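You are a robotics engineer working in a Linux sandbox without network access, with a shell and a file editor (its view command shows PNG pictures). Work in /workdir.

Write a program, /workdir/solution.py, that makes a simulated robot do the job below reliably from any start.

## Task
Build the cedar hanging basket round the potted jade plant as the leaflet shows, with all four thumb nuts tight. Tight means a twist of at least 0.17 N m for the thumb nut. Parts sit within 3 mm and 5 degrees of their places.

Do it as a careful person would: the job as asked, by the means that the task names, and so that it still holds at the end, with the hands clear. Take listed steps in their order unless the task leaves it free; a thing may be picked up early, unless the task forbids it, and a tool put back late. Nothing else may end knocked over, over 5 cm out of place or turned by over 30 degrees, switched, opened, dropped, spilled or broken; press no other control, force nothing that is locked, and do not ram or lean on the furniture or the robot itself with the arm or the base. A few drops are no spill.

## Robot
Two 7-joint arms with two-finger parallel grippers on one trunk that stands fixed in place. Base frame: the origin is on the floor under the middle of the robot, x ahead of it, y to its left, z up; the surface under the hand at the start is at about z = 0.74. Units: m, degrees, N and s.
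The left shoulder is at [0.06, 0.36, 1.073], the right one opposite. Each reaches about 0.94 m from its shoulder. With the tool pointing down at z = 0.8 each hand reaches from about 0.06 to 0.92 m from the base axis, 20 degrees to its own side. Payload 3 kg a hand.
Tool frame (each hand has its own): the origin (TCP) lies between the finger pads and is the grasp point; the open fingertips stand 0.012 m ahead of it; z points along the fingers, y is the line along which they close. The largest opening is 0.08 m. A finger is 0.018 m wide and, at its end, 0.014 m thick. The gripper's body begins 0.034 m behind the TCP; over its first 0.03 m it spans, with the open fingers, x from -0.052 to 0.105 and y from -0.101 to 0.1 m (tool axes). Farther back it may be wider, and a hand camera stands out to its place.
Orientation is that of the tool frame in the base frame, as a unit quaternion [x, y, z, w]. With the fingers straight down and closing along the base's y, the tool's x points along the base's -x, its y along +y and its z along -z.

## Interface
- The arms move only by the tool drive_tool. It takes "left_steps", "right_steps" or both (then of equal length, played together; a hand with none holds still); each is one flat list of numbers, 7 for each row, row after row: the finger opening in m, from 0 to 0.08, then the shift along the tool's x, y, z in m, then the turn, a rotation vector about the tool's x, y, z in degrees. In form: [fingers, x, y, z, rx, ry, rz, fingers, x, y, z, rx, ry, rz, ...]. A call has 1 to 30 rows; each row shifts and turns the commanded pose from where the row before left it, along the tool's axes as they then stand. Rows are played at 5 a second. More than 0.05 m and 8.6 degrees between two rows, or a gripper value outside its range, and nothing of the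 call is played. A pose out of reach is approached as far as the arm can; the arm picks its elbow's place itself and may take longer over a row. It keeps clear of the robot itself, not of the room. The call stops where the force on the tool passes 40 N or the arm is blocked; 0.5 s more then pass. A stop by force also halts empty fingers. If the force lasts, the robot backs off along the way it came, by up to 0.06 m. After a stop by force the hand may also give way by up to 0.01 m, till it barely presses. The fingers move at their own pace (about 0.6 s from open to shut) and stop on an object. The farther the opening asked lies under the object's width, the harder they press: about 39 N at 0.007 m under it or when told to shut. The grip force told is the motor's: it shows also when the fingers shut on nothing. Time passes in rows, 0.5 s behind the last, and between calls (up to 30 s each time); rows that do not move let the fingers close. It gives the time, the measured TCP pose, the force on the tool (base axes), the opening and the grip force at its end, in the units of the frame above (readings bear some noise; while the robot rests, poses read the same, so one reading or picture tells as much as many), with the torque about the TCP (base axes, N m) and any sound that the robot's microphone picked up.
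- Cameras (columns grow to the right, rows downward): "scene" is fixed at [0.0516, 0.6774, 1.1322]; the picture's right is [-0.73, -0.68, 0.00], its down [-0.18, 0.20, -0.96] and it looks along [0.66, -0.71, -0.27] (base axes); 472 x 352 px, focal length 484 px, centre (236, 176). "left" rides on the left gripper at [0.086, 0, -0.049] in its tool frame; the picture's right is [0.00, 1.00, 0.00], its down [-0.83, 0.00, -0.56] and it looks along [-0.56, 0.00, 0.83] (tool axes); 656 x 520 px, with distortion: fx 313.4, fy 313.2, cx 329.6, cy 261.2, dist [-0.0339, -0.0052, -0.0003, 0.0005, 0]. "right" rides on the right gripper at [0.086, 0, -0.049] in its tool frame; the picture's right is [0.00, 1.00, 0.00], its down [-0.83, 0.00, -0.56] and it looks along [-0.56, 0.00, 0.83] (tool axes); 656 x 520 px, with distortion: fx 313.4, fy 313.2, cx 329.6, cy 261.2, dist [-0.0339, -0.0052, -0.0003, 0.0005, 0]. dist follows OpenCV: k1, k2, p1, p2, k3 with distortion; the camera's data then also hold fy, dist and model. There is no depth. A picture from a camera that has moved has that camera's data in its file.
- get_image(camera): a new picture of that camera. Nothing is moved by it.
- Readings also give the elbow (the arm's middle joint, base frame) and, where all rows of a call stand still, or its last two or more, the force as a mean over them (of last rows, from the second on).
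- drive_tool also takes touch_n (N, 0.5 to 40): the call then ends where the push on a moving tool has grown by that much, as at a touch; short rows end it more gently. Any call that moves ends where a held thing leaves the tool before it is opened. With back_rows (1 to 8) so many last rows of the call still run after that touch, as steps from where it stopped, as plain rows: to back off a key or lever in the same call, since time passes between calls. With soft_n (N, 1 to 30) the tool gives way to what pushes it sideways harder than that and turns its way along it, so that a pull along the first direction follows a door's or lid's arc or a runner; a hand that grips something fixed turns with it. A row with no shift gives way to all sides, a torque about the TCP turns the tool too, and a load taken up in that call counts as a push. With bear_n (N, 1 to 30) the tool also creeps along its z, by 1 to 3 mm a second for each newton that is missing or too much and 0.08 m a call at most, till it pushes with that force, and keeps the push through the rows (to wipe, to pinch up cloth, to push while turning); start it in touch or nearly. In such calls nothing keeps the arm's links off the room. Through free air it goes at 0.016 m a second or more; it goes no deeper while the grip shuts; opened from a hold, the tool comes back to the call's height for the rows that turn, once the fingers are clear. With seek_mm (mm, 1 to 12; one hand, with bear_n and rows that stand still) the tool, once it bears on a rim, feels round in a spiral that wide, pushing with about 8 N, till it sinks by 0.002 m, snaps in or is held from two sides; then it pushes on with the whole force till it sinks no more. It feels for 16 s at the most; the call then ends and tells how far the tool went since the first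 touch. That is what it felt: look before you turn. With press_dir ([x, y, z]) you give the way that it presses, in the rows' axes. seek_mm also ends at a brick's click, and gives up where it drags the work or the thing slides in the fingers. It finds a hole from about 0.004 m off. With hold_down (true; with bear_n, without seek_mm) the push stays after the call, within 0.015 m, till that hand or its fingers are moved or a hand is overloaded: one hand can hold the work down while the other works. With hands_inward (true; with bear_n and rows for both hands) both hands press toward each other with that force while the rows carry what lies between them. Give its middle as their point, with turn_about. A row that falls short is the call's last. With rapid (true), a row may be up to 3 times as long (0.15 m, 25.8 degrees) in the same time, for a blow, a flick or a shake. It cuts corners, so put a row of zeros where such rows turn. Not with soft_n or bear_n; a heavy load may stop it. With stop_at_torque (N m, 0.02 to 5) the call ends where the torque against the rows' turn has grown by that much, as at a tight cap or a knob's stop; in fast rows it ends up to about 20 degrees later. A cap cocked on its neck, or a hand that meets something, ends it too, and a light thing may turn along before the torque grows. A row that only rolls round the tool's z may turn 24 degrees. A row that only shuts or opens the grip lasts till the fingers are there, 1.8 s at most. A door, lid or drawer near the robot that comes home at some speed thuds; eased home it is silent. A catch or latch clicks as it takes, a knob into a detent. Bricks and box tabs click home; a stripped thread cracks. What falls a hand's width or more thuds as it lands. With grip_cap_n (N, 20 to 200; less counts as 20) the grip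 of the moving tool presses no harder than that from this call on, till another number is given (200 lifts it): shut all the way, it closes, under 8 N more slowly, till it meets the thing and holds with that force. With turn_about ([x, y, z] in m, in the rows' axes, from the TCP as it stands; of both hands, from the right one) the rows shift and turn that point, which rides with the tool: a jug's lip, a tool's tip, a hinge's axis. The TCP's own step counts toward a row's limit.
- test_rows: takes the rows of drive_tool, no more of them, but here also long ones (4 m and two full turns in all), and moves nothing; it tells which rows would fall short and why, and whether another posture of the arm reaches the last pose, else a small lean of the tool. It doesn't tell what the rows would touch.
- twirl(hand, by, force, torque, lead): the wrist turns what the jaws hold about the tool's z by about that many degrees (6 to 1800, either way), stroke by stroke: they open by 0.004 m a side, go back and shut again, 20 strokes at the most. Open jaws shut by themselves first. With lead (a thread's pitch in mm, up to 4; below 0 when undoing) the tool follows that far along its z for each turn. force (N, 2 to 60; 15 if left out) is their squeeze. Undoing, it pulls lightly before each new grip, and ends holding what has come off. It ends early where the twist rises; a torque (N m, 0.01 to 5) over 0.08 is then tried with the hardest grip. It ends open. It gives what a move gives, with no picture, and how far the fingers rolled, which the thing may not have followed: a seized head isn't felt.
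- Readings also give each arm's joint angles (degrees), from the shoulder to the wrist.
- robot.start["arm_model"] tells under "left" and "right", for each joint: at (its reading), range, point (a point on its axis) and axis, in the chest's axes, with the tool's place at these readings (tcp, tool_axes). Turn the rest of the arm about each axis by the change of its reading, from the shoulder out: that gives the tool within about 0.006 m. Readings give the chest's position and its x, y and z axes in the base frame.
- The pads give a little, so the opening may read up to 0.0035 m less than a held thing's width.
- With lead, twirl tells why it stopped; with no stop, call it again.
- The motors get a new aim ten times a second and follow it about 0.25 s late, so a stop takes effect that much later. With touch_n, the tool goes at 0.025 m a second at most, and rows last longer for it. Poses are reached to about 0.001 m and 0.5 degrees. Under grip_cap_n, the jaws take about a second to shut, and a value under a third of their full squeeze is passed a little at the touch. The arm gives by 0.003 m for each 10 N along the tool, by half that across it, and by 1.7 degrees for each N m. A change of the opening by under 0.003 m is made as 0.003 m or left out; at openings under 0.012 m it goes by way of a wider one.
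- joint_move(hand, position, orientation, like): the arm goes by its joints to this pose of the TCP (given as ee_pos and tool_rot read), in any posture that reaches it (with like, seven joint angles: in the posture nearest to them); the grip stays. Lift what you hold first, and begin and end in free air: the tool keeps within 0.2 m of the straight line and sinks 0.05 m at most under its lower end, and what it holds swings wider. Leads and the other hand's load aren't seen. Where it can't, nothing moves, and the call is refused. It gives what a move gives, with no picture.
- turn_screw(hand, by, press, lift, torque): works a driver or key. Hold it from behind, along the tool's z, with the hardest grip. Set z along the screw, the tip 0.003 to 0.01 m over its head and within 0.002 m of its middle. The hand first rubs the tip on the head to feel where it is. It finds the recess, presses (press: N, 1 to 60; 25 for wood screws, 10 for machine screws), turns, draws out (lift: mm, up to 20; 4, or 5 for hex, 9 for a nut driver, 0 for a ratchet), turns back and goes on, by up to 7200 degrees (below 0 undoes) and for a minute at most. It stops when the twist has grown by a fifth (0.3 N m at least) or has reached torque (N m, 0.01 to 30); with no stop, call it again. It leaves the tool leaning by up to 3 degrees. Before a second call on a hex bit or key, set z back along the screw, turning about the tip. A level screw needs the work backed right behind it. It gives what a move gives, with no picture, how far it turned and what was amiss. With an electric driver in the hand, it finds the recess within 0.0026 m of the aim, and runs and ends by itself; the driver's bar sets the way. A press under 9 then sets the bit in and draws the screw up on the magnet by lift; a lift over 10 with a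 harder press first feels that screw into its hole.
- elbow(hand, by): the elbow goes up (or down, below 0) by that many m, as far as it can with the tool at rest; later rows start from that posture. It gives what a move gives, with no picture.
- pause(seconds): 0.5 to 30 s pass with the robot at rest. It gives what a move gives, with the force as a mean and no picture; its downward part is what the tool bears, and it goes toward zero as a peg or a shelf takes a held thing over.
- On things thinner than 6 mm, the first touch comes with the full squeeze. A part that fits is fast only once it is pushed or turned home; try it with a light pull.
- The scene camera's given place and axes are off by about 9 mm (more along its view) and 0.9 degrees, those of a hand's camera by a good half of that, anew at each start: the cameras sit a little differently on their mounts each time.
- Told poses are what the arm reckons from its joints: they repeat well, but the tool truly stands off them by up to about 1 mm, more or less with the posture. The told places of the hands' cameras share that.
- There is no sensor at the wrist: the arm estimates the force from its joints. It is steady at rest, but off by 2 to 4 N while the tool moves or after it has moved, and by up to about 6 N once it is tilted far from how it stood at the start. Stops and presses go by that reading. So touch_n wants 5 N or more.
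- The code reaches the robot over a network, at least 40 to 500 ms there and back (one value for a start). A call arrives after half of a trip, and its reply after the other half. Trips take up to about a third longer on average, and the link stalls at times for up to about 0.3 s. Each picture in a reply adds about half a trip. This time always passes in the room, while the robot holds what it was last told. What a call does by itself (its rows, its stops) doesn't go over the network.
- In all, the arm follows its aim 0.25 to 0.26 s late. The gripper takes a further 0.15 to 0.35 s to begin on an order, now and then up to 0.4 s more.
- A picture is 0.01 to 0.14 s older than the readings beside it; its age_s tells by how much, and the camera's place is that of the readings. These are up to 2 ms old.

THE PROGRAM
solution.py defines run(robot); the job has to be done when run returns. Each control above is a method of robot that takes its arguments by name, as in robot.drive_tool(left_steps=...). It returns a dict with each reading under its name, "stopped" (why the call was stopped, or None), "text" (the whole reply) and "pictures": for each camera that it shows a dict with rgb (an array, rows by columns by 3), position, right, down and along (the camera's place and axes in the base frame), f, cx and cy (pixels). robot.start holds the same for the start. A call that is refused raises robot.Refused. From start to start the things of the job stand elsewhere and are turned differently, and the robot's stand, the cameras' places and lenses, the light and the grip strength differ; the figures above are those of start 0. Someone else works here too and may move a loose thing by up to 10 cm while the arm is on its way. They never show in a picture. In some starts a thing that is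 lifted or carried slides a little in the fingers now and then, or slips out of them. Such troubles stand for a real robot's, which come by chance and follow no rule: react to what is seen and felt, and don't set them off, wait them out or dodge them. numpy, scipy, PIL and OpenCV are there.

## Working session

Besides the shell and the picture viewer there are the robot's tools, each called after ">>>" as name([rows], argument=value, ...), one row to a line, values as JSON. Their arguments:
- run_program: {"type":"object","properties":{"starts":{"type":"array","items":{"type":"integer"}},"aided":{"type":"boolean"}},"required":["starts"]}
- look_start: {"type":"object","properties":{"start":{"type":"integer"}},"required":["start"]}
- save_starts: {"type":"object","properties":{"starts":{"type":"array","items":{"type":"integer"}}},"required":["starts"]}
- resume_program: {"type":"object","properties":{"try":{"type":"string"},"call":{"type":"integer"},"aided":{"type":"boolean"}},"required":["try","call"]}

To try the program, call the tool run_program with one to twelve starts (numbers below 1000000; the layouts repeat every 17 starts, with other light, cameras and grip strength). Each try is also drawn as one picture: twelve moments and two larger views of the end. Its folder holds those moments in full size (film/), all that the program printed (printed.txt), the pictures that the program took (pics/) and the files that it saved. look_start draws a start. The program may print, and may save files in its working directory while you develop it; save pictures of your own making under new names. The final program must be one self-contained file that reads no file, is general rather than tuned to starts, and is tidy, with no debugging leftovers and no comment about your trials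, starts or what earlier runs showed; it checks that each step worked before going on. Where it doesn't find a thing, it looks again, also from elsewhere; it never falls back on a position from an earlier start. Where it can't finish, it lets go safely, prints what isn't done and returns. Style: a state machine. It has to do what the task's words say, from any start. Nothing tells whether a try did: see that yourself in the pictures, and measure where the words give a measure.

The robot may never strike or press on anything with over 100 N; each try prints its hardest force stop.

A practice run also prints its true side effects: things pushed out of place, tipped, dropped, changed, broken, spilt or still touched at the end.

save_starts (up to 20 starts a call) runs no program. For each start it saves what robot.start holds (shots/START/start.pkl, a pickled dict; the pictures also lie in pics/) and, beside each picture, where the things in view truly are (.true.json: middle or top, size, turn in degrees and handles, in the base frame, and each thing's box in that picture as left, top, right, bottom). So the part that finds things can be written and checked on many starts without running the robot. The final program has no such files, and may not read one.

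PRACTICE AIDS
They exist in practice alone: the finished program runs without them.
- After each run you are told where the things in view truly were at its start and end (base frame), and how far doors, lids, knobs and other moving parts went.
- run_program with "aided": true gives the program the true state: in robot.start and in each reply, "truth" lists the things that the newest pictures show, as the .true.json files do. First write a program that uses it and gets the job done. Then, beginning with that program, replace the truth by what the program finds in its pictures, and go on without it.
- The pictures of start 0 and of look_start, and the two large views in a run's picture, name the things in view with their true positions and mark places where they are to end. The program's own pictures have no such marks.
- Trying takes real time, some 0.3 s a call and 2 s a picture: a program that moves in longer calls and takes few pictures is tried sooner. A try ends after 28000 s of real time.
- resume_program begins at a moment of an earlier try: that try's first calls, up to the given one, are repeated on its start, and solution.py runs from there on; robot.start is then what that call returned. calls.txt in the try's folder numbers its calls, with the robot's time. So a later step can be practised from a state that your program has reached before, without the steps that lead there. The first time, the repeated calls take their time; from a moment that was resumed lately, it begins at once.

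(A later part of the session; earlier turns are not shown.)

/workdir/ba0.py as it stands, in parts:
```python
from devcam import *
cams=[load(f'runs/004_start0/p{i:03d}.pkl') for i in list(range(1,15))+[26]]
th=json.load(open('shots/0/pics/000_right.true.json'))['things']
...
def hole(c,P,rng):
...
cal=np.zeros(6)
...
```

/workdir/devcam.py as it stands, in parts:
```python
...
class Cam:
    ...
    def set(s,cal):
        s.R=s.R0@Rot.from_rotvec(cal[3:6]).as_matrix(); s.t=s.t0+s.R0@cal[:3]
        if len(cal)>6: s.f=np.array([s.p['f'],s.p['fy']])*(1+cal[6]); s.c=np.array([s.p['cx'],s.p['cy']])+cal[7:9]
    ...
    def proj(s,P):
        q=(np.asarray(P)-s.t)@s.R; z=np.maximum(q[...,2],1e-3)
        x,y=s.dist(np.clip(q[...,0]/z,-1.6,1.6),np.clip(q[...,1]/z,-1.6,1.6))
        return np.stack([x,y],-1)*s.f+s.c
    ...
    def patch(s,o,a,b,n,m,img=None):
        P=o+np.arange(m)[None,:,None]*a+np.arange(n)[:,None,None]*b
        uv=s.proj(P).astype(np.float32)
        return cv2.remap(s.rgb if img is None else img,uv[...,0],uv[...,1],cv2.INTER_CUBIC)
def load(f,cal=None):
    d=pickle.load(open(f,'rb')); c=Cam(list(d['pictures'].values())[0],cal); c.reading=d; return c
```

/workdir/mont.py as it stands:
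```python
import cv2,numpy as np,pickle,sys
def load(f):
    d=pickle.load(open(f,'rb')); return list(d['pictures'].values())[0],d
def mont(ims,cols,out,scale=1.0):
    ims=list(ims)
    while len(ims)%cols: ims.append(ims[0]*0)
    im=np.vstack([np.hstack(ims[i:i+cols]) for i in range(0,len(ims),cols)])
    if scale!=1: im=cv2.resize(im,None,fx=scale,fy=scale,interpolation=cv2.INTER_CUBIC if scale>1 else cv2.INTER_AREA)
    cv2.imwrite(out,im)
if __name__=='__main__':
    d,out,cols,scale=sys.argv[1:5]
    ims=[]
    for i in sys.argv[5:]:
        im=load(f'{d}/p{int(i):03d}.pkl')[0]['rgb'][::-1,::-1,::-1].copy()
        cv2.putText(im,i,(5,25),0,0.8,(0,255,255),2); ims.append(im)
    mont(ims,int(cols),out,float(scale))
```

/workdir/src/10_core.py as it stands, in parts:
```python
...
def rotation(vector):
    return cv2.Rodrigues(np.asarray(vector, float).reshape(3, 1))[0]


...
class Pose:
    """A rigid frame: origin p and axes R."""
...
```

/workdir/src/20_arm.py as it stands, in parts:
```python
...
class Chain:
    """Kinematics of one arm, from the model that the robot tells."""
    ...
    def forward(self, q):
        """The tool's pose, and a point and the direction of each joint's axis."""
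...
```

>>> run_program(starts=[0,17,1,4], aided=true)

```text
start 0: the program ran to its end; ended at 90 s after 62 calls; force stops 0; side effects: none; picture: runs/006_start0/film.png
truly, at the start (base frame, m): basket floor middle [0.718, -0.114, 0.793], turned 3.0 degrees; cedar slat middle [0.529, 0.09, 0.75], turned -86.0 degrees; cedar slat middle [0.611, 0.162, 0.75], turned -102.0 degrees; cedar slat middle [0.678, 0.122, 0.75], turned -91.0 degrees; cedar slat middle [0.718, 0.131, 0.75], turned -89.0 degrees; cedar slat middle [0.767, 0.15, 0.75], turned -83.0 degrees; cedar slat middle [0.818, 0.152, 0.75], turned -89.0 degrees; potted jade plant middle [0.654, -0.299, 0.818], turned -93.0 degrees; basket hanger middle [0.881, -0.422, 0.862], turned -178.0 degrees; thumb nut middle [0.456, 0.113, 0.748], turned 46.0 degrees; thumb nut middle [0.582, -0.051, 0.748], turned -173.0 degrees; thumb nut middle [0.525, -0.182, 0.748], turned 112.0 degrees; thumb nut middle [0.536, -0.289, 0.748], turned 25.0 degrees; young elephant ear middle [0.59, 0.461, 0.872], turned 0.0 degrees; young money tree middle [0.705, 0.46, 0.856], turned 0.0 degrees; nursery pack middle [0.705, 0.47, 0.777], turned -90.0 degrees
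truly, at the end (base frame, m): basket floor middle [0.718, -0.114, 0.793], turned 3.0 degrees; cedar slat middle [0.529, 0.09, 0.75], turned -86.0 degrees; cedar slat middle [0.611, 0.162, 0.75], turned -102.0 degrees; cedar slat middle [0.678, 0.122, 0.75], turned -91.0 degrees; cedar slat middle [0.718, 0.131, 0.75], turned -89.0 degrees; cedar slat middle [0.767, 0.15, 0.75], turned -83.0 degrees; cedar slat middle [0.818, 0.152, 0.75], turned -89.0 degrees; potted jade plant middle [0.654, -0.299, 0.818], turned -93.0 degrees; basket hanger middle [0.881, -0.422, 0.862], turned -178.0 degrees; thumb nut middle [0.456, 0.113, 0.748], turned 46.0 degrees; thumb nut middle [0.582, -0.051, 0.748], turned -173.0 degrees; thumb nut middle [0.525, -0.182, 0.748], turned 112.0 degrees; thumb nut middle [0.536, -0.289, 0.748], turned 25.0 degrees; young elephant ear middle [0.59, 0.461, 0.872], turned 0.0 degrees; young money tree middle [0.705, 0.46, 0.856], turned 0.0 degrees; leaflet middle [0.96, -0.014, 0.873], turned -89.0 degrees
.06  0.92] err [-0.1  0.3 -0.1] [0.02 0.1  0.23] None F [-0.6  1.8  1.5] w 0.08 t 43.8 [ 19.  21.  12. 112.   1.  56.  29.]
go right [ 0.45 -0.42  1.12] err [-0.1 -0.6 -0.6] [ 0.11 -0.11  0.23] None F [-1.8  2.  -1. ] w 0.08 t 46.6 [ -0. -29.  -7. 140.  -4.  69.  -6.]
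go left [0.56 0.1  0.97] err [-0.1 -0.9 -0.2] [0. 0. 0.] None F [-0.2 -0.3  0.4] w 0.08 t 49.8 [ 13.  10.  15. 122.  -3.  48.  30.]
go left [0.56 0.1  0.97] err [-0.1 -0.6 -0.3] [0.   0.   0.05] None F [ 0.1 -0.4 -2.1] w 0.08 t 52.5 [ 17.  10.  10. 122.  -2.  48.  79.]
go left [0.56 0.1  0.97] err [ 0.3 -0.6 -0.1] [0.06 0.1  0.1 ] None F [-0.3  0.4 -0.2] w 0.08 t 56.7 [  9.  10.  19. 122.  -4.  49. -29.]
go left [0.56 0.1  0.97] err [ 0.1 -1.1 -0.1] [0.26 0.02 0.16] None F [ 1.6 -0.8  1.6] w 0.08 t 59.6 [  4.  11.  24. 122.  -6.  49. -88.]
go left [0.56 0.1  0.97] err [ 0.1 -0.7  0. ] [ 0.11  0.11 -0.  ] None F [ 0.1 -0.8 -0.5] w 0.08 t 62.6 [  -2.   11.   30.  122.   -7.   49. -147.]
go left [0.56 0.1  0.97] err [ 0.3 -0.4  0.3] [ 0.08 -0.08  0.16] None F [ 1.   0.3 -1.6] w 0.08 t 65.8 [  7.  10.  21. 122.  -5.  48. -59.]
go left [0.64 0.1  0.97] err [ 0.  -0.9  0.2] [0.   0.07 0.  ] None F [ 1.1  0.2 -0.9] w 0.08 t 69.5 [15. 36.  9. 79.  4. 88. 22.]
go left [0.56 0.1  0.97] err [-0.1 -1.  -0.2] [-0.13  0.18  0.1 ] None F [-0.1 -0.5 -0.9] w 0.08 t 71.8 [ 21.   6.   7. 132. -15.  30.  40.]
go left [0.56 0.02 0.97] err [-0.1 -0.4 -0.2] [ 0.08 -0.02 -0.21] None F [ 1.5 -0.1 -0.6] w 0.08 t 74.2 [ 29.  31.  10.  88. -11.  86.  44.]
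go left [0.56 0.18 0.97] err [-0.3 -0.5 -0.1] [ 0.12 -0.21 -0.13] None F [ 1.2 -0.7 -1.6] w 0.08 t 76.5 [  4.  10.  10. 121.  24.  62.  -3.]
go left [0.56 0.1  1.07] err [-0.3 -0.5 -0.4] [-0.25 -0.19 -0.07] None F [-0.4 -1.4 -0.4] w 0.08 t 78.7 [13. 14. 12. 98.  6. 86. 24.]
go left [0.56 0.1  0.92] err [ 0.  -0.7 -0.5] [ 0.1  -0.13 -0.12] None F [-0.6 -0.8 -0.4] w 0.08 t 80.8 [ 15.  18.  12. 116.   1.  54.  26.]
go left [0.56 0.1  0.92] err [ 0.  -0.7 -0.4] [ 0.1  -0.13 -0.12] None F [-0.6 -0.8 -0.3] w 0.05 t 83.2 [ 15.  18.  12. 116.   1.  54.  26.]
go left [0.56 0.1  0.92] err [ 0.  -0.7 -0.4] [ 0.1  -0.13 -0.12] None F [-0.6 -0.8 -0.3] w 0.0248 t 85.7 [ 15.  18.  12. 116.   1.  54.  26.]
go left [0.56 0.1  0.92] err [ 0.  -0.7 -0.4] [ 0.1  -0.13 -0.12] None F [-0.6 -0.8 -0.4] w 0.0 t 88.1 [ 15.  18.  12. 116.   1.  54.  26.]
go left [0.56 0.1  0.92] err [ 0.  -0.7 -0.4] [ 0.1  -0.13 -0.12] None F [-0.5 -0.8 -0.3] w 0.0796 t 89.6 [ 15.  18.  12. 116.   1.  54.  26.]

start 17: the program ran to its end; ended at 94 s after 62 calls; force stops 0; side effects: none; picture: runs/006_start17/film.png
truly, at the start (base frame, m): basket floor middle [0.717, -0.115, 0.793], turned 3.0 degrees; cedar slat middle [0.529, 0.09, 0.75], turned -86.0 degrees; cedar slat middle [0.611, 0.161, 0.75], turned -102.0 degrees; cedar slat middle [0.678, 0.122, 0.75], turned -91.0 degrees; cedar slat middle [0.718, 0.131, 0.75], turned -89.0 degrees; cedar slat middle [0.768, 0.149, 0.75], turned -83.0 degrees; cedar slat middle [0.818, 0.151, 0.75], turned -89.0 degrees; potted jade plant middle [0.654, -0.299, 0.818], turned -93.0 degrees; basket hanger middle [0.88, -0.422, 0.862], turned -178.0 degrees; thumb nut middle [0.456, 0.113, 0.748], turned 46.0 degrees; thumb nut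 middle [0.582, -0.051, 0.748], turned -173.0 degrees; thumb nut middle [0.524, -0.182, 0.748], turned 112.0 degrees; thumb nut middle [0.536, -0.29, 0.748], turned 25.0 degrees; young elephant ear middle [0.59, 0.461, 0.872], turned 0.0 degrees; young money tree middle [0.705, 0.46, 0.856], turned 0.0 degrees; watering stake middle [0.585, 0.588, 0.808], turned -90.0 degrees
truly, at the end (base frame, m): basket floor middle [0.717, -0.115, 0.793], turned 3.0 degrees; cedar slat middle [0.529, 0.09, 0.75], turned -86.0 degrees; cedar slat middle [0.611, 0.161, 0.75], turned -102.0 degrees; cedar slat middle [0.678, 0.122, 0.75], turned -91.0 degrees; cedar slat middle [0.718, 0.131, 0.75], turned -89.0 degrees; cedar slat middle [0.768, 0.149, 0.75], turned -83.0 degrees; cedar slat middle [0.818, 0.151, 0.75], turned -89.0 degrees; potted jade plant middle [0.654, -0.299, 0.818], turned -93.0 degrees; basket hanger middle [0.88, -0.422, 0.862], turned -178.0 degrees; thumb nut middle [0.456, 0.113, 0.748], turned 46.0 degrees; thumb nut middle [0.582, -0.051, 0.748], turned -173.0 degrees; thumb nut middle [0.524, -0.182, 0.748], turned 112.0 degrees; thumb nut middle [0.536, -0.29, 0.748], turned 25.0 degrees; young elephant ear middle [0.59, 0.461, 0.872], turned 0.0 degrees; young money tree middle [0.705, 0.46, 0.856], turned 0.0 degrees; leaflet middle [0.96, -0.014, 0.873], turned -89.0 degrees
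0.7] [-0.2   0.1   0.36] None F [-1.4  0.2 -0.9] w 0.0796 t 46.3 [ 18.  21.  12. 112.   0.  56.  29.]
go right [ 0.45 -0.42  1.12] err [ 0.3 -0.5 -0.6] [ 0.34 -0.11  0.  ] None F [-1.4  1.  -0.4] w 0.0796 t 49.2 [ -1. -29.  -7. 140.  -3.  69.  -6.]
go left [0.56 0.1  0.97] err [-0.1 -0.3 -0.1] [0. 0. 0.] None F [-1.3 -1.9  0.8] w 0.0799 t 52.4 [ 15.  10.  13. 122.  -3.  48.  30.]
go left [0.56 0.1  0.97] err [-0.3 -0.2  0.2] [0.   0.   0.05] None F [-1.3 -0.9  0.7] w 0.0799 t 55.4 [ 19.  10.   9. 122.  -2.  48.  79.]
go left [0.56 0.1  0.97] err [-0.2 -0.3  0.5] [-0.1   0.06 -0.1 ] None F [-0.1 -0.1  1.3] w 0.0799 t 59.6 [ 10.  10.  18. 122.  -4.  49. -30.]
go left [0.56 0.1  0.97] err [-0.2 -0.6  0.1] [0.26 0.02 0.1 ] None F [-1.1 -1.4  0. ] w 0.0799 t 62.7 [  5.  10.  23. 122.  -6.  49. -88.]
go left [0.56 0.1  0.97] err [-0.2 -0.1  0. ] [0.23 0.   0.23] None F [-0.7 -2.6 -0.2] w 0.0799 t 65.8 [   0.   11.   28.  122.   -7.   49. -148.]
go left [0.56 0.1  0.97] err [-0.2 -0.3  0.3] [-0.24  0.08  0.32] None F [-2.9 -1.8  2.2] w 0.0799 t 69.0 [  8.  10.  20. 122.  -4.  48. -59.]
go left [0.64 0.1  0.97] err [-0.1 -0.6  0.1] [-0.05 -0.18 -0.22] None F [-1.6  0.2 -0.6] w 0.0799 t 72.7 [16. 36.  8. 79.  5. 88. 22.]
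go left [0.56 0.1  0.97] err [0.3 0.  0.3] [-0.14 -0.06  0.21] None F [ 0.1 -2.8  1.6] w 0.0799 t 75.2 [ 22.   5.   6. 132. -15.  30.  40.]
go left [0.56 0.02 0.97] err [ 0.   0.4 -0.4] [ 0.11 -0.17 -0.  ] None F [-2.4 -0.9 -1.2] w 0.0799 t 77.7 [ 29.  30.   9.  88. -10.  86.  44.]
go left [0.56 0.18 0.97] err [0.6 0.1 0.1] [ 0.04 -0.17  0.1 ] None F [-0.9  0.6 -0.6] w 0.0799 t 80.1 [  5.  10.   8. 121.  24.  62.  -3.]
go left [0.56 0.1  1.07] err [-0.1  0.3 -0.3] [-0.13 -0.08 -0.09] None F [-1.8 -1.   0.8] w 0.0799 t 82.4 [14. 14. 11. 98.  6. 86. 24.]
go left [0.56 0.1  0.92] err [-0.2 -0.1  0.2] [-0.01  0.1  -0.11] None F [-1.  -0.7  1.2] w 0.0799 t 84.7 [ 16.  18.  11. 116.   1.  55.  26.]
go left [0.56 0.1  0.92] err [-0.1  0.   0.2] [-0.01  0.1  -0.11] None F [-1.  -0.7  1.2] w 0.05 t 87.2 [ 16.  18.  11. 116.   1.  55.  26.]
go left [0.56 0.1  0.92] err [-0.1  0.   0.2] [-0.01  0.1  -0.11] None F [-1.  -0.7  1.2] w 0.025 t 89.7 [ 16.  18.  11. 116.   1.  55.  26.]
go left [0.56 0.1  0.92] err [-0.1 -0.1  0.2] [-0.01  0.1  -0.11] None F [-1.  -0.8  1.2] w 0.0 t 92.1 [ 16.  18.  11. 116.   1.  55.  26.]
go left [0.56 0.1  0.92] err [-0.1  0.   0.2] [-0.01  0.1  -0.11] None F [-1.  -0.7  1.2] w 0.0799 t 94.0 [ 16.  18.  11. 116.   1.  55.  26.]

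start 1: the program ran to its end; ended at 87 s after 62 calls; force stops 0; side effects: none; picture: runs/006_start1/film.png
truly, at the start (base frame, m): basket floor middle [0.721, -0.157, 0.793], turned -85.0 degrees; cedar slat middle [0.463, 0.208, 0.75], turned 103.0 degrees; cedar slat middle [0.653, 0.098, 0.75], turned 95.0 degrees; cedar slat middle [0.457, -0.036, 0.75], turned 95.0 degrees; cedar slat middle [0.712, 0.136, 0.75], turned -86.0 degrees; cedar slat middle [0.759, 0.108, 0.75], turned 91.0 degrees; cedar slat middle [0.83, 0.168, 0.75], turned -89.0 degrees; potted jade plant middle [0.572, -0.443, 0.818], turned -15.0 degrees; basket hanger middle [0.852, -0.456, 0.862], turned -38.0 degrees; thumb nut middle [0.536, -0.237, 0.748], turned 29.0 degrees; thumb nut middle [0.559, 0.052, 0.748], turned -101.0 degrees; thumb nut middle [0.54, -0.117, 0.748], turned 115.0 degrees; thumb nut middle [0.561, -0.064, 0.748], turned 5.0 degrees; young elephant ear middle [0.59, 0.461, 0.872], turned 0.0 degrees; young money tree middle [0.705, 0.46, 0.856], turned 0.0 degrees
truly, at the end (base frame, m): basket floor middle [0.721, -0.157, 0.793], turned -85.0 degrees; cedar slat middle [0.463, 0.208, 0.75], turned 103.0 degrees; cedar slat middle [0.653, 0.098, 0.75], turned 95.0 degrees; cedar slat middle [0.457, -0.036, 0.75], turned 95.0 degrees; cedar slat middle [0.712, 0.136, 0.75], turned -86.0 degrees; cedar slat middle [0.759, 0.108, 0.75], turned 91.0 degrees; cedar slat middle [0.83, 0.168, 0.75], turned -89.0 degrees; potted jade plant middle [0.572, -0.443, 0.818], turned -15.0 degrees; basket hanger middle [0.852, -0.456, 0.862], turned -38.0 degrees; thumb nut middle [0.536, -0.237, 0.748], turned 29.0 degrees; thumb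 nut middle [0.559, 0.052, 0.748], turned -101.0 degrees; thumb nut middle [0.54, -0.117, 0.748], turned 115.0 degrees; thumb nut middle [0.561, -0.064, 0.748], turned 5.0 degrees; young elephant ear middle [0.59, 0.461, 0.872], turned 0.0 degrees; young money tree middle [0.705, 0.46, 0.856], turned 0.0 degrees; nursery pack middle [0.705, 0.47, 0.777], turned -90.0 degrees
06  0.92] err [ 0.2 -0.4 -0.5] [0.02 0.21 0.23] None F [ 0.6  0.9 -0.1] w 0.08 t 42.8 [ 17.  22.  13. 112.   0.  56.  30.]
go right [ 0.45 -0.42  1.12] err [-0.2  0.  -1. ] [0.34 0.11 0.23] None F [ 0.5  1.  -0.7] w 0.08 t 45.6 [ -2. -29.  -6. 140.  -3.  69.  -6.]
go left [0.56 0.1  0.97] err [-0.2 -0.4 -0.7] [0.   0.   0.11] None F [-1.1  0.8 -1.7] w 0.08 t 48.8 [ 21.  10.   7. 122.  -2.  48.  29.]
go left [0.56 0.1  0.97] err [-0.1 -0.2 -0.9] [ 0.   0.  -0.1] None F [-0.4 -1.1 -2.1] w 0.08 t 51.5 [ 24.  10.   3. 122.  -1.  48.  78.]
go left [0.56 0.1  0.97] err [ 0.3 -0.4 -0.3] [ 0.06  0.1  -0.26] None F [-0.2 -0.8 -2.2] w 0.08 t 55.5 [ 16.  10.  12. 122.  -3.  48. -31.]
go left [0.56 0.1  0.97] err [ 0.1 -0.7 -0.1] [0.26 0.02 0.  ] None F [-0.5  0.2 -0.9] w 0.08 t 58.3 [ 11.  10.  17. 122.  -4.  48. -90.]
go left [0.56 0.1  0.97] err [ 0.6 -0.3 -0.2] [ 0.   -0.23 -0.  ] None F [-0.7  0.  -0.9] w 0.08 t 61.3 [   5.   10.   23.  122.   -5.   48. -149.]
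go left [0.56 0.1  0.97] err [ 0.5 -0.3 -0.2] [-0.08 -0.08  0.08] None F [-0.3  1.6 -0.4] w 0.08 t 64.3 [ 13.  10.  15. 122.  -4.  48. -60.]
go left [0.64 0.1  0.97] err [-0.4 -0.6 -0.3] [-0.14 -0.04 -0.09] None F [-2.1  0.5 -2.4] w 0.08 t 67.9 [20. 36.  2. 79.  8. 88. 20.]
go left [0.56 0.1  0.97] err [ 0.  -0.4  0. ] [ 0.16 -0.17 -0.33] None F [-1.7  0.5 -0.9] w 0.08 t 70.1 [ 30.   5.  -1. 132. -14.  30.  40.]
go left [0.56 0.02 0.97] err [-0.3 -0.5 -0.6] [ 0.08 -0.17 -0.12] None F [-1.2  0.8  0.4] w 0.08 t 72.3 [35. 30.  2. 88. -8. 85. 42.]
go left [0.56 0.18 0.97] err [-0.1 -0.8 -0.1] [ 0.01 -0.21 -0.12] None F [ 0.9 -0.5 -2.1] w 0.08 t 74.6 [ 12.  10.   2. 121.  25.  62.  -4.]
go left [0.56 0.1  1.07] err [-0.1  0.  -0.3] [-0.04 -0.19 -0.23] None F [-2.2  0.5 -1. ] w 0.08 t 76.6 [20. 14.  5. 98.  7. 86. 23.]
go left [0.56 0.1  0.92] err [ 0.  -0.4 -0.2] [-0.12 -0.13 -0.1 ] None F [-1.3  0.7 -1.5] w 0.08 t 78.7 [ 22.  18.   5. 116.   4.  54.  24.]
go left [0.56 0.1  0.92] err [ 0.  -0.4 -0.2] [-0.12 -0.13 -0.1 ] None F [-1.4  0.7 -1.5] w 0.0499 t 81.1 [ 22.  18.   5. 116.   4.  54.  24.]
go left [0.56 0.1  0.92] err [ 0.  -0.4 -0.2] [-0.12 -0.13 -0.1 ] None F [-1.4  0.7 -1.5] w 0.025 t 83.4 [ 22.  18.   5. 116.   4.  54.  24.]
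go left [0.56 0.1  0.92] err [ 0.  -0.4 -0.2] [-0.12 -0.13 -0.1 ] None F [-1.3  0.7 -1.5] w 0.0 t 85.6 [ 22.  18.   5. 116.   4.  54.  24.]
go left [0.56 0.1  0.92] err [ 0.  -0.4 -0.2] [-0.12 -0.13 -0.1 ] None F [-1.3  0.6 -1.6] w 0.08 t 87.1 [ 22.  18.   5. 116.   4.  54.  24.]

start 4: the program ran to its end; ended at 86 s after 62 calls; force stops 0; side effects: none; picture: runs/006_start4/film.png
truly, at the start (base frame, m): basket floor middle [0.721, -0.159, 0.793], turned -89.0 degrees; cedar slat middle [0.391, 0.066, 0.75], turned -92.0 degrees; cedar slat middle [0.511, 0.12, 0.75], turned 110.0 degrees; cedar slat middle [0.609, 0.091, 0.75], turned 89.0 degrees; cedar slat middle [0.715, 0.173, 0.75], turned -85.0 degrees; cedar slat middle [0.78, 0.155, 0.75], turned -82.0 degrees; cedar slat middle [0.835, 0.127, 0.75], turned -89.0 degrees; potted jade plant middle [0.596, -0.378, 0.818], turned 115.0 degrees; basket hanger middle [0.891, -0.41, 0.862], turned 166.0 degrees; thumb nut middle [0.583, -0.279, 0.748], turned 96.0 degrees; thumb nut middle [0.583, -0.196, 0.748], turned -65.0 degrees; thumb nut middle [0.495, -0.067, 0.748], turned 133.0 degrees; thumb nut middle [0.551, -0.031, 0.748], turned -62.0 degrees; young elephant ear middle [0.59, 0.461, 0.872], turned 0.0 degrees; young money tree middle [0.705, 0.46, 0.856], turned 0.0 degrees; nursery pack middle [0.705, 0.47, 0.777], turned -90.0 degrees
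truly, at the end (base frame, m): basket floor middle [0.721, -0.159, 0.793], turned -89.0 degrees; cedar slat middle [0.391, 0.066, 0.75], turned -92.0 degrees; cedar slat middle [0.511, 0.12, 0.75], turned 110.0 degrees; cedar slat middle [0.609, 0.091, 0.75], turned 89.0 degrees; cedar slat middle [0.715, 0.173, 0.75], turned -85.0 degrees; cedar slat middle [0.78, 0.155, 0.75], turned -82.0 degrees; cedar slat middle [0.835, 0.127, 0.75], turned -89.0 degrees; potted jade plant middle [0.596, -0.378, 0.818], turned 115.0 degrees; basket hanger middle [0.891, -0.41, 0.862], turned 166.0 degrees; thumb nut middle [0.583, -0.279, 0.748], turned 96.0 degrees; thumb nut middle [0.583, -0.196, 0.748], turned -65.0 degrees; thumb nut middle [0.495, -0.067, 0.748], turned 133.0 degrees; thumb nut middle [0.551, -0.031, 0.748], turned -62.0 degrees; nursery pack middle [0.705, 0.47, 0.777], turned -90.0 degrees; leaflet middle [0.98, -0.003, 0.873], turned -88.0 degrees
0.2  0.2  0.2] [ 0.11  0.1  -0.01] None F [-0.2 -1.3 -0.7] w 0.0795 t 42.1 [ 18.  21.  13. 112.   0.  56.  30.]
go right [ 0.45 -0.42  1.12] err [-0.9 -0.3  0. ] [0.11 0.   0.11] None F [-0.8 -0.8 -0.7] w 0.0795 t 44.9 [ -1. -29.  -7. 140.  -3.  69.  -6.]
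go left [0.56 0.1  0.97] err [ 0.3  0.1 -0.4] [0.   0.   0.11] None F [-1.9 -1.3 -2. ] w 0.08 t 48.0 [ 13.  10.  15. 122.  -3.  48.  30.]
go left [0.56 0.1  0.97] err [ 0.2  0.1 -0.5] [-0.1  -0.05 -0.2 ] None F [ 0.4 -0.3  0. ] w 0.08 t 50.7 [ 17.  10.  11. 122.  -2.  48.  79.]
go left [0.56 0.1  0.97] err [ 0.  -0.2 -0.3] [-0.1   0.06 -0.1 ] None F [-2.5  1.  -1.5] w 0.08 t 54.7 [  8.  10.  20. 122.  -4.  48. -30.]
go left [0.56 0.1  0.97] err [-0.1 -0.6 -0.4] [0.26 0.02 0.  ] None F [-3.2  0.2  0.3] w 0.08 t 57.5 [  4.  11.  25. 122.  -6.  49. -88.]
go left [0.56 0.1  0.97] err [ 0.3 -0.3 -0.4] [ 0.11  0.   -0.11] None F [-1.4 -0.9 -1.3] w 0.08 t 60.4 [  -2.   11.   30.  122.   -8.   49. -147.]
go left [0.56 0.1  0.97] err [ 0.  -0.2  0. ] [ 0.08 -0.08  0.16] None F [-1.9 -0.7 -0.8] w 0.08 t 63.4 [  6.  10.  22. 122.  -5.  48. -59.]
go left [0.64 0.1  0.97] err [ 0.1 -0.4 -0.2] [-0.14  0.07 -0.09] None F [-2.3 -1.4 -0.9] w 0.08 t 67.0 [14. 36.  9. 79.  4. 88. 22.]
go left [0.56 0.1  0.97] err [ 0.1 -0.1 -0.2] [-0.13 -0.29  0.1 ] None F [-1.1 -0.8  0.9] w 0.08 t 69.2 [ 21.   6.   7. 132. -16.  30.  41.]
go left [0.56 0.02 0.97] err [ 0.4 -0.2 -0.4] [-0.05 -0.26 -0.24] None F [-0.4  0.8 -0.2] w 0.08 t 71.4 [ 28.  31.  10.  88. -11.  86.  44.]
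go left [0.56 0.18 0.97] err [0.5 0.1 0.3] [-0.11 -0.43 -0.07] None F [-2.3 -1.6 -1.7] w 0.08 t 73.7 [  4.  10.  10. 121.  24.  62.  -3.]
go left [0.56 0.1  1.07] err [ 0.1  0.4 -0.6] [-0.15 -0.3  -0.21] None F [-2.7  0.7  1. ] w 0.08 t 75.7 [13. 14. 13. 98.  6. 86. 24.]
go left [0.56 0.1  0.92] err [ 0.1 -0.6  0. ] [-0.13 -0.13 -0.22] None F [-0.7 -2.7  1.2] w 0.08 t 77.7 [ 15.  18.  12. 116.   1.  54.  26.]
go left [0.56 0.1  0.92] err [ 0.1 -0.6  0. ] [-0.13 -0.13 -0.22] None F [-0.9 -2.9  1.1] w 0.0499 t 80.0 [ 15.  18.  12. 116.   1.  54.  26.]
go left [0.56 0.1  0.92] err [ 0.1 -0.6  0. ] [-0.13 -0.13 -0.22] None F [-0.8 -2.8  1.1] w 0.025 t 82.2 [ 15.  18.  12. 116.   1.  54.  26.]
go left [0.56 0.1  0.92] err [ 0.1 -0.5  0. ] [-0.13 -0.13 -0.22] None F [-0.8 -2.9  1.2] w 0.0 t 84.4 [ 15.  18.  12. 116.   1.  54.  26.]
go left [0.56 0.1  0.92] err [ 0.1 -0.6  0. ] [-0.13 -0.13 -0.22] None F [-0.8 -2.7  1.2] w 0.0797 t 86.1 [ 15.  18.  12. 116.   1.  54.  26.]
```

```bash
cd /workdir; ls runs
```

```text
002_start1
003_start0
004_start0
005_start0
006_start0
006_start1
006_start17
006_start4
```

```bash
cd /workdir
cat > ba2.py <<'E'
import sys
exec(open('src/10_core.py').read()); exec(open('src/20_arm.py').read())
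exec(open('ba0.py').read().split('cal=np.zeros(6)')[0])
np.set_printoptions(precision=2,suppress=True,linewidth=170)
def truth_pts(s):
    th={}
    for c in('scene','left','right'):
        for t in json.load(open(f'shots/{s%17}/pics/000_{c}.true.json'))['things']: th[tuple(t['centre'])]=t
    pts=[]
    for t in th.values():
        c=np.array(t['centre'])
        if t['name']=='thumb nut': pts.append(c+[0,0,0.008])
        if t['name']=='cedar slat':
            a=np.radians(t['yaw'])
            for s in(-1,1): pts.append(c+[0.08*s*np.cos(a),0.08*s*np.sin(a),0.01])
    return np.array(pts)
out={}
for s in (0,17,1,4):
  for h,ids in (('right',range(1,12)),('left',range(15,26))):
    st=pickle.load(open(f'shots/{s%17}/start.pkl','rb')); ch=Chain(st['arm_model'][h],Pose(st['chest position']))
    cams=[load(f'runs/006_start{s}/p{i:03d}.pkl') for i in ids]
    rel=np.array([Rot.from_quat(c.reading[h+'_tool_rot']).as_matrix().T@(c.t0-c.reading[h+'_ee_pos'])*1000 for c in cams])
    print(s,h,'cam in tool',rel.mean(0),rel.std(0)); 
    if s==0 and h=='right': print(rel.T, ch.span)
    pts=truth_pts(s); cal=np.r_[np.zeros(6),0,-.5,-.5]
    for c in cams:
        _,P,A=ch.forward(np.array(c.reading[h+'_joint angles'])); c.J=np.vstack([np.cross(A,c.t0-P).T,A.T])
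    for it,rng in enumerate((0.012,0.003)):
        obs=[]
        for i,c in enumerate(cams):
            c.set(cal)
            for j,P in enumerate(pts):
                hh=hole(c,P,rng)
                if hh: obs.append((i,j,*hh[0],hh[1]))
        obs=np.array(obs)
        for mode in (('mount',) if it==0 else ('mount','joints','views')):
            ne={'mount':0,'joints':7,'views':6*len(cams)}[mode]
            def f(x):
                P=x[6+ne:].reshape(-1,3); r=[]
                for i,c in enumerate(cams):
                    c.set(np.r_[x[:6],0,-.5,-.5])
                    if ne:
                        tw=c.J@x[6:13] if mode=='joints' else x[6+6*i:12+6*i]
                        c.t=c.t+tw[:3]; c.R=rotation(tw[3:])@c.R
                    o=obs[obs[:,0]==i]; r.append((c.proj(P[o[:,1].astype(int)])-o[:,2:4]).ravel())
                pr=x[6:13]/0.002*0.15 if mode=='joints' else (x[6:6+ne].reshape(-1,6)/np.r_[[0.0003]*3,[0.001]*3]*0.15).ravel()
                return np.concatenate(r+[(P-pts).ravel()*1,pr])
            so=least_squares(f,np.r_[cal[:6],np.zeros(ne),pts.ravel()],loss='soft_l1',f_scale=0.3,x_scale='jac',max_nfev=25)
            if it: print('   ',mode,len(obs),'med %.3f'%np.median(abs(so.fun[:2*len(obs)])),so.x[:3]*1000,np.degrees(so.x[3:6]),'dz %.1f'%(1000*np.median(so.x[6+ne:].reshape(-1,3)[:,2]-truth_pts(s)[:,2])),np.degrees(so.x[6:13]) if mode=='joints' else '')
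            out[s,h,mode]=np.r_[so.x[:6],0,-.5,-.5]
        if it==0: cal=np.r_[so.x[:6],0,-.5,-.5]; pts=so.x[6:].reshape(-1,3)
pickle.dump(out,open('cals.pkl','wb'))
E
time python3 ba2.py
```

```text
0 right cam in tool [ 85.96   0.4  -49.03] [0.27 0.49 0.17]
[[ 86.    86.4   85.49  85.46  85.9   86.07  86.02  86.31  86.03  85.92  85.97]
 [  0.7    0.48   0.73  -0.36  -0.8    0.88   0.67   0.24   0.67   0.57   0.63]
 [-49.2  -49.1  -49.3  -49.07 -49.   -48.88 -49.23 -49.13 -48.86 -48.74 -48.83]] 0.7193631340989964
    mount 144 med 0.072 [-2.51 -1.54  2.2 ] [ 0.21 -0.31 -0.16] dz 0.2 
    joints 144 med 0.061 [-2.52 -1.43  2.07] [ 0.21 -0.31 -0.16] dz 0.3 [-0.01  0.03 -0.05 -0.04 -0.01  0.03 -0.01]
    views 144 med 0.027 [-2.44 -1.62  2.4 ] [ 0.21 -0.33 -0.13] dz 0.2 
0 left cam in tool [ 85.57   0.15 -49.77] [0.48 0.33 0.24]
    mount 143 med 0.078 [ 3.72  1.91 -1.45] [-0.12  0.23  0.04] dz 0.4 
    joints 143 med 0.069 [ 3.66  1.87 -1.5 ] [-0.12  0.24  0.01] dz -0.3 [-0.01  0.08  0.09 -0.02  0.02 -0.02  0.02]
    views 143 med 0.033 [ 3.79  1.83 -1.46] [-0.13  0.22  0.06] dz 0.4 
17 right cam in tool [ 86.38  -0.27 -49.03] [0.42 0.57 0.17]
    mount 148 med 0.083 [ -1.2   -4.55 -12.61] [-0.49 -0.24  0.01] dz -0.4 
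    joints 148 med 0.060 [ -1.14  -4.23 -13.01] [-0.49 -0.25  0.06] dz -0.4 [-0.02  0.11 -0.09 -0.11 -0.01  0.1  -0.02]
    views 148 med 0.030 [ -0.96  -4.45 -12.62] [-0.48 -0.3   0.09] dz -0.3 
17 left cam in tool [ 87.88   0.37 -48.97] [0.68 0.91 0.28]
    mount 141 med 0.054 [-7.07  7.39 12.8 ] [-0.16  0.21 -0.23] dz 0.6 
    joints 141 med 0.050 [-7.15  7.35 12.74] [-0.17  0.24 -0.29] dz 0.8 [ 0.07 -0.    0.09 -0.02  0.01  0.01 -0.  ]
    views 141 med 0.031 [-7.02  7.45 12.69] [-0.16  0.21 -0.25] dz 0.7 
1 right cam in tool [ 85.74   0.3  -49.09] [0.22 0.44 0.09]
    mount 142 med 0.104 [-6.9   0.5  -6.09] [ 0.12  0.39 -0.01] dz -0.5 
    joints 142 med 0.080 [-6.74  0.55 -6.24] [0.11 0.33 0.08] dz -0.9 [ 0.04 -0.01 -0.01  0.09  0.06  0.01  0.03]
    views 142 med 0.033 [-6.68  0.39 -6.21] [0.09 0.31 0.15] dz -0.2 
1 left cam in tool [ 85.41  -0.26 -49.83] [0.52 0.53 0.21]
    mount 144 med 0.081 [-3.57  0.06  5.6 ] [-0.01  0.15  0.08] dz 0.6 
    joints 144 med 0.075 [-3.67  0.14  5.4 ] [-0.02  0.22 -0.04] dz 1.3 [ 0.01 -0.04  0.05 -0.    0.02  0.06 -0.06]
    views 144 med 0.031 [-3.61 -0.05  5.77] [-0.02  0.19 -0.01] dz 0.8 
4 right cam in tool [ 85.55   0.14 -49.3 ] [0.5  0.45 0.27]
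    mount 128 med 0.088 [-3.53  0.77  9.88] [-0.31 -0.25  0.5 ] dz 0.3 
    joints 128 med 0.079 [-3.59  0.8   9.81] [-0.3  -0.22  0.47] dz 0.7 [ 0.06  0.   -0.02 -0.08  0.01 -0.01 -0.  ]
    views 128 med 0.028 [-3.45  0.96 10.11] [-0.28 -0.28  0.58] dz 0.4 
4 left cam in tool [ 85.64  -0.62 -50.06] [0.6  0.86 0.25]
    mount 131 med 0.098 [1.73 2.31 5.59] [ 0.32 -0.1  -0.49] dz 1.1 
    joints 131 med 0.070 [1.73 2.4  5.65] [ 0.32 -0.13 -0.44] dz 0.4 [ 0.01  0.11  0.   -0.02 -0.05  0.03  0.  ]
    views 131 med 0.028 [1.89 2.56 5.6 ] [ 0.35 -0.14 -0.43] dz 1.2 
real	0m17.524s
user	0m30.290s
sys	0m0.247s
```

```bash
cd /workdir; sed -e "s/    pts=truth_pts(s); cal=/    Ct=Rot.from_euler('xyz',[-34.24,0,90],degrees=True).as_matrix(); offs=[]\n    for c in cams:\n        t=np.array(c.reading[h+'_ee_pos'])+c.R0@Ct.T@[0.086,0,-0.049]; offs.append((c.t0-t)*1000); c.t0=t\n    print(np.array(offs).T) if s in(0,17) else 0\n    pts=truth_pts(s); cal=/" -e "s/cals.pkl/cals2.pkl/" -e "s/if s==0 and h=='right': print(rel.T, ch.span)/pass/" ba2.py > ba3.py; python3 ba3.py | grep -v views
```

```text
0 right cam in tool [ 85.96   0.4  -49.03] [0.27 0.49 0.17]
[[ 0.    0.08 -0.35  0.08 -0.06 -0.02 -0.07 -0.19 -0.11  0.05 -0.03]
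 [ 0.73  0.6   0.74  0.62  0.72  0.77  0.63  0.32  0.59  0.67  0.48]
 [ 0.2   0.09  0.22 -0.01 -0.08 -0.01  0.24  0.19  0.03 -0.22 -0.2 ]]
    mount 144 med 0.064 [-2.45 -1.6   2.46] [ 0.23 -0.34 -0.1 ] dz -0.1 
    joints 144 med 0.061 [-2.42 -1.56  2.48] [ 0.24 -0.33 -0.09] dz -1.6 [-0.    0.15 -0.04  0.01  0.01 -0.02  0.03]
0 left cam in tool [ 85.57   0.15 -49.77] [0.48 0.33 0.24]
[[ 0.52  0.55  0.81  0.76  0.69  0.91  0.98  1.07  0.82  0.9   0.93]
 [-0.06 -0.08 -0.19  0.   -0.13  0.29  0.28  0.15 -0.13 -0.01  0.08]
 [ 0.93  0.59  0.58  0.65  0.51  0.86  0.77  0.72  0.63  0.53  1.08]]
    mount 143 med 0.064 [ 3.96  1.86 -1.88] [-0.15  0.2   0.07] dz -0.5 
    joints 143 med 0.051 [ 3.97  2.1  -2.18] [-0.16  0.2   0.02] dz -0.1 [-0.    0.09  0.02 -0.12 -0.    0.1  -0.  ]
17 right cam in tool [ 86.38  -0.27 -49.03] [0.42 0.57 0.17]
[[-0.57 -0.58 -0.32 -0.48 -0.61 -0.87 -0.58 -0.63 -0.84 -0.73 -0.59]
 [-0.56 -0.76 -0.73 -0.58 -0.42 -0.69 -0.34 -0.91 -0.74 -0.85 -0.61]
 [ 0.08  0.03  0.01  0.03  0.12  0.07 -0.08 -0.09 -0.16  0.04  0.11]]
    mount 148 med 0.058 [ -1.14  -4.65 -12.62] [-0.47 -0.3   0.1 ] dz -0.9 
    joints 148 med 0.047 [ -1.14  -4.53 -12.72] [-0.47 -0.28  0.09] dz -1.1 [ 0.    0.08 -0.03 -0.07 -0.03  0.05 -0.  ]
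17 left cam in tool [ 87.88   0.37 -48.97] [0.68 0.91 0.28]
[[-2.34 -1.76 -1.84 -0.6   0.12 -2.3  -2.13 -2.18 -2.24 -2.51 -1.92]
 [ 0.67 -0.1   1.89  2.12  1.21  0.74  0.66  0.71  0.39  0.52  0.77]
 [ 0.23 -0.14 -0.01  0.2   0.26  0.56 -0.31  0.42  0.37  0.48 -0.04]]
    mount 131 med 0.075 [-7.3   6.52 12.1 ] [-0.11  0.2  -0.22] dz 0.0 
    joints 131 med 0.065 [-7.19  6.74 11.86] [-0.11  0.21 -0.27] dz 1.3 [ 0.04 -0.04 -0.06 -0.07  0.03  0.1  -0.  ]
1 right cam in tool [ 85.74   0.3  -49.09] [0.22 0.44 0.09]
    mount 142 med 0.104 [-6.92  0.42 -5.9 ] [ 0.11  0.41 -0.04] dz -0.6 
    joints 142 med 0.066 [-6.76  0.59 -6.33] [0.11 0.33 0.05] dz 0.0 [-0.01 -0.07 -0.03  0.03  0.1   0.02  0.02]
1 left cam in tool [ 85.41  -0.26 -49.83] [0.52 0.53 0.21]
    mount 144 med 0.085 [-3.76  0.41  5.94] [ 0.03  0.2  -0.02] dz 0.3 
    joints 144 med 0.073 [-3.74  0.48  5.72] [ 0.01  0.22 -0.07] dz 1.6 [-0.02 -0.06 -0.02 -0.06  0.    0.07 -0.03]
4 right cam in tool [ 85.55   0.14 -49.3 ] [0.5  0.45 0.27]
    mount 128 med 0.095 [-3.29  0.52 10.5 ] [-0.33 -0.28  0.57] dz 0.4 
    joints 128 med 0.080 [-3.32  0.47 10.59] [-0.31 -0.27  0.55] dz 0.2 [ 0.    0.02 -0.02 -0.03  0.01 -0.05 -0.02]
4 left cam in tool [ 85.64  -0.62 -50.06] [0.6  0.86 0.25]
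    mount 131 med 0.069 [2.02 2.44 5.8 ] [ 0.35 -0.13 -0.5 ] dz -0.0 
    joints 131 med 0.061 [1.98 2.63 5.59] [ 0.37 -0.14 -0.48] dz -0.2 [-0.03  0.12 -0.07 -0.1  -0.02  0.05 -0.  ]
```

```bash
cd /workdir
cat > m1.py <<'E'
from devcam import *
from mont import mont
cals=pickle.load(open('cals2.pkl','rb'))
Ct=Rot.from_euler('xyz',[-34.24,0,90],degrees=True).as_matrix()
ims=[]
for s in (0,17,1,4):
  for h,i in (('right',13),('left',27)):
    c=load(f'runs/006_start{s}/p{i:03d}.pkl'); c.R0=Ct; c.t0=np.array([0.086,0,-0.049]); c.set(cals[s,h,'mount'])
    im=c.patch(np.array([0.009,0.035,-0.025]),np.array([0,-1e-4,0]),np.array([0,0,1e-4]),450,700)[...,::-1].copy()
    for y in (0.0125,-0.0125,0): cv2.line(im,(int((0.035-y)*1e4),0),(int((0.035-y)*1e4),450),(0,255,0),1)
    for z in (0,0.012): cv2.line(im,(0,int((z+.025)*1e4)),(700,int((z+.025)*1e4)),(0,255,0),1)
    ims.append(im)
mont(ims,2,'v/a.png',0.8)
E
python3 m1.py
cat > m2.py <<'E'
from devcam import *
from mont import mont
cals=pickle.load(open('cals.pkl','rb'))
def L(i,h='right'): return load(f'runs/004_start0/p{i:03d}.pkl',cals[0,h,'mount'])
def grid(im,res,x0,y0,step=0.01,flip=1):
    im=im[...,::-1].copy(); n,m=im.shape[:2]; ov=im.copy()
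    for k in range(-60,60):
        u=int(round((k*step-x0)/res)); v=int(round((y0-k*step)/res))
        if 0<=u<m: cv2.line(ov,(u,0),(u,n),(255,255,0),1); cv2.putText(im,'%d'%round(k*step*1000),(u+2,12),0,0.4,(0,0,255),1) if k%2==0 else 0
        if 0<=v<n: cv2.line(ov,(0,v),(m,v),(255,255,0),1); cv2.putText(im,'%d'%round(k*step*1000),(2,v-2),0,0.4,(0,0,255),1)
    return cv2.addWeighted(im,0.75,ov,0.25,0)
def side(c,o,ax,x0,x1,z0,z1,res,step=0.01):
    ax=np.array(ax,float);ax/=np.linalg.norm(ax)
    return grid(c.patch(np.array(o)+ax*x0+[0,0,z1],ax*res,np.array([0,0,-res]),int(round((z1-z0)/res)),int(round((x1-x0)/res))),res,x0,z1,step)
def top(c,o,yaw,x0,x1,y0,y1,res,step=0.01):
    a=np.array([np.cos(np.radians(yaw)),np.sin(np.radians(yaw)),0]);b=np.cross([0,0,1],a)
    return grid(c.patch(np.array(o)+a*x0+b*y1,a*res,-b*res,int(round((y1-y0)/res)),int(round((x1-x0)/res))),res,x0,y1,step)
if __name__=='__main__':
    g=side(L(22,'left'),[0.55,-0.12,1.0],[-1,0,0],-0.08,0.12,-0.02,0.22,0.0003)
    g2=side(L(23,'left'),[0.55,-0.12,1.0],[-1,0,0],-0.13,0.13,-0.02,0.22,0.0003)
    cv2.imwrite('v/b.png',np.hstack([g,g2]))
    c=L(17); print(c.t)
    a=side(c,[0.881,-0.422,0.74],[np.cos(np.radians(137)),np.sin(np.radians(137)),0],-0.13,0.13,-0.005,0.25,0.0003)
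    b=side(L(16),[0.654,-0.299,0.74],[1,0,0],-0.08,0.08,-0.005,0.25,0.0003)
    cv2.imwrite('v/c.png',np.hstack([a,b]))
E
python3 m2.py
```

```text
[ 0.64172763 -0.52078445  0.92812971]
```

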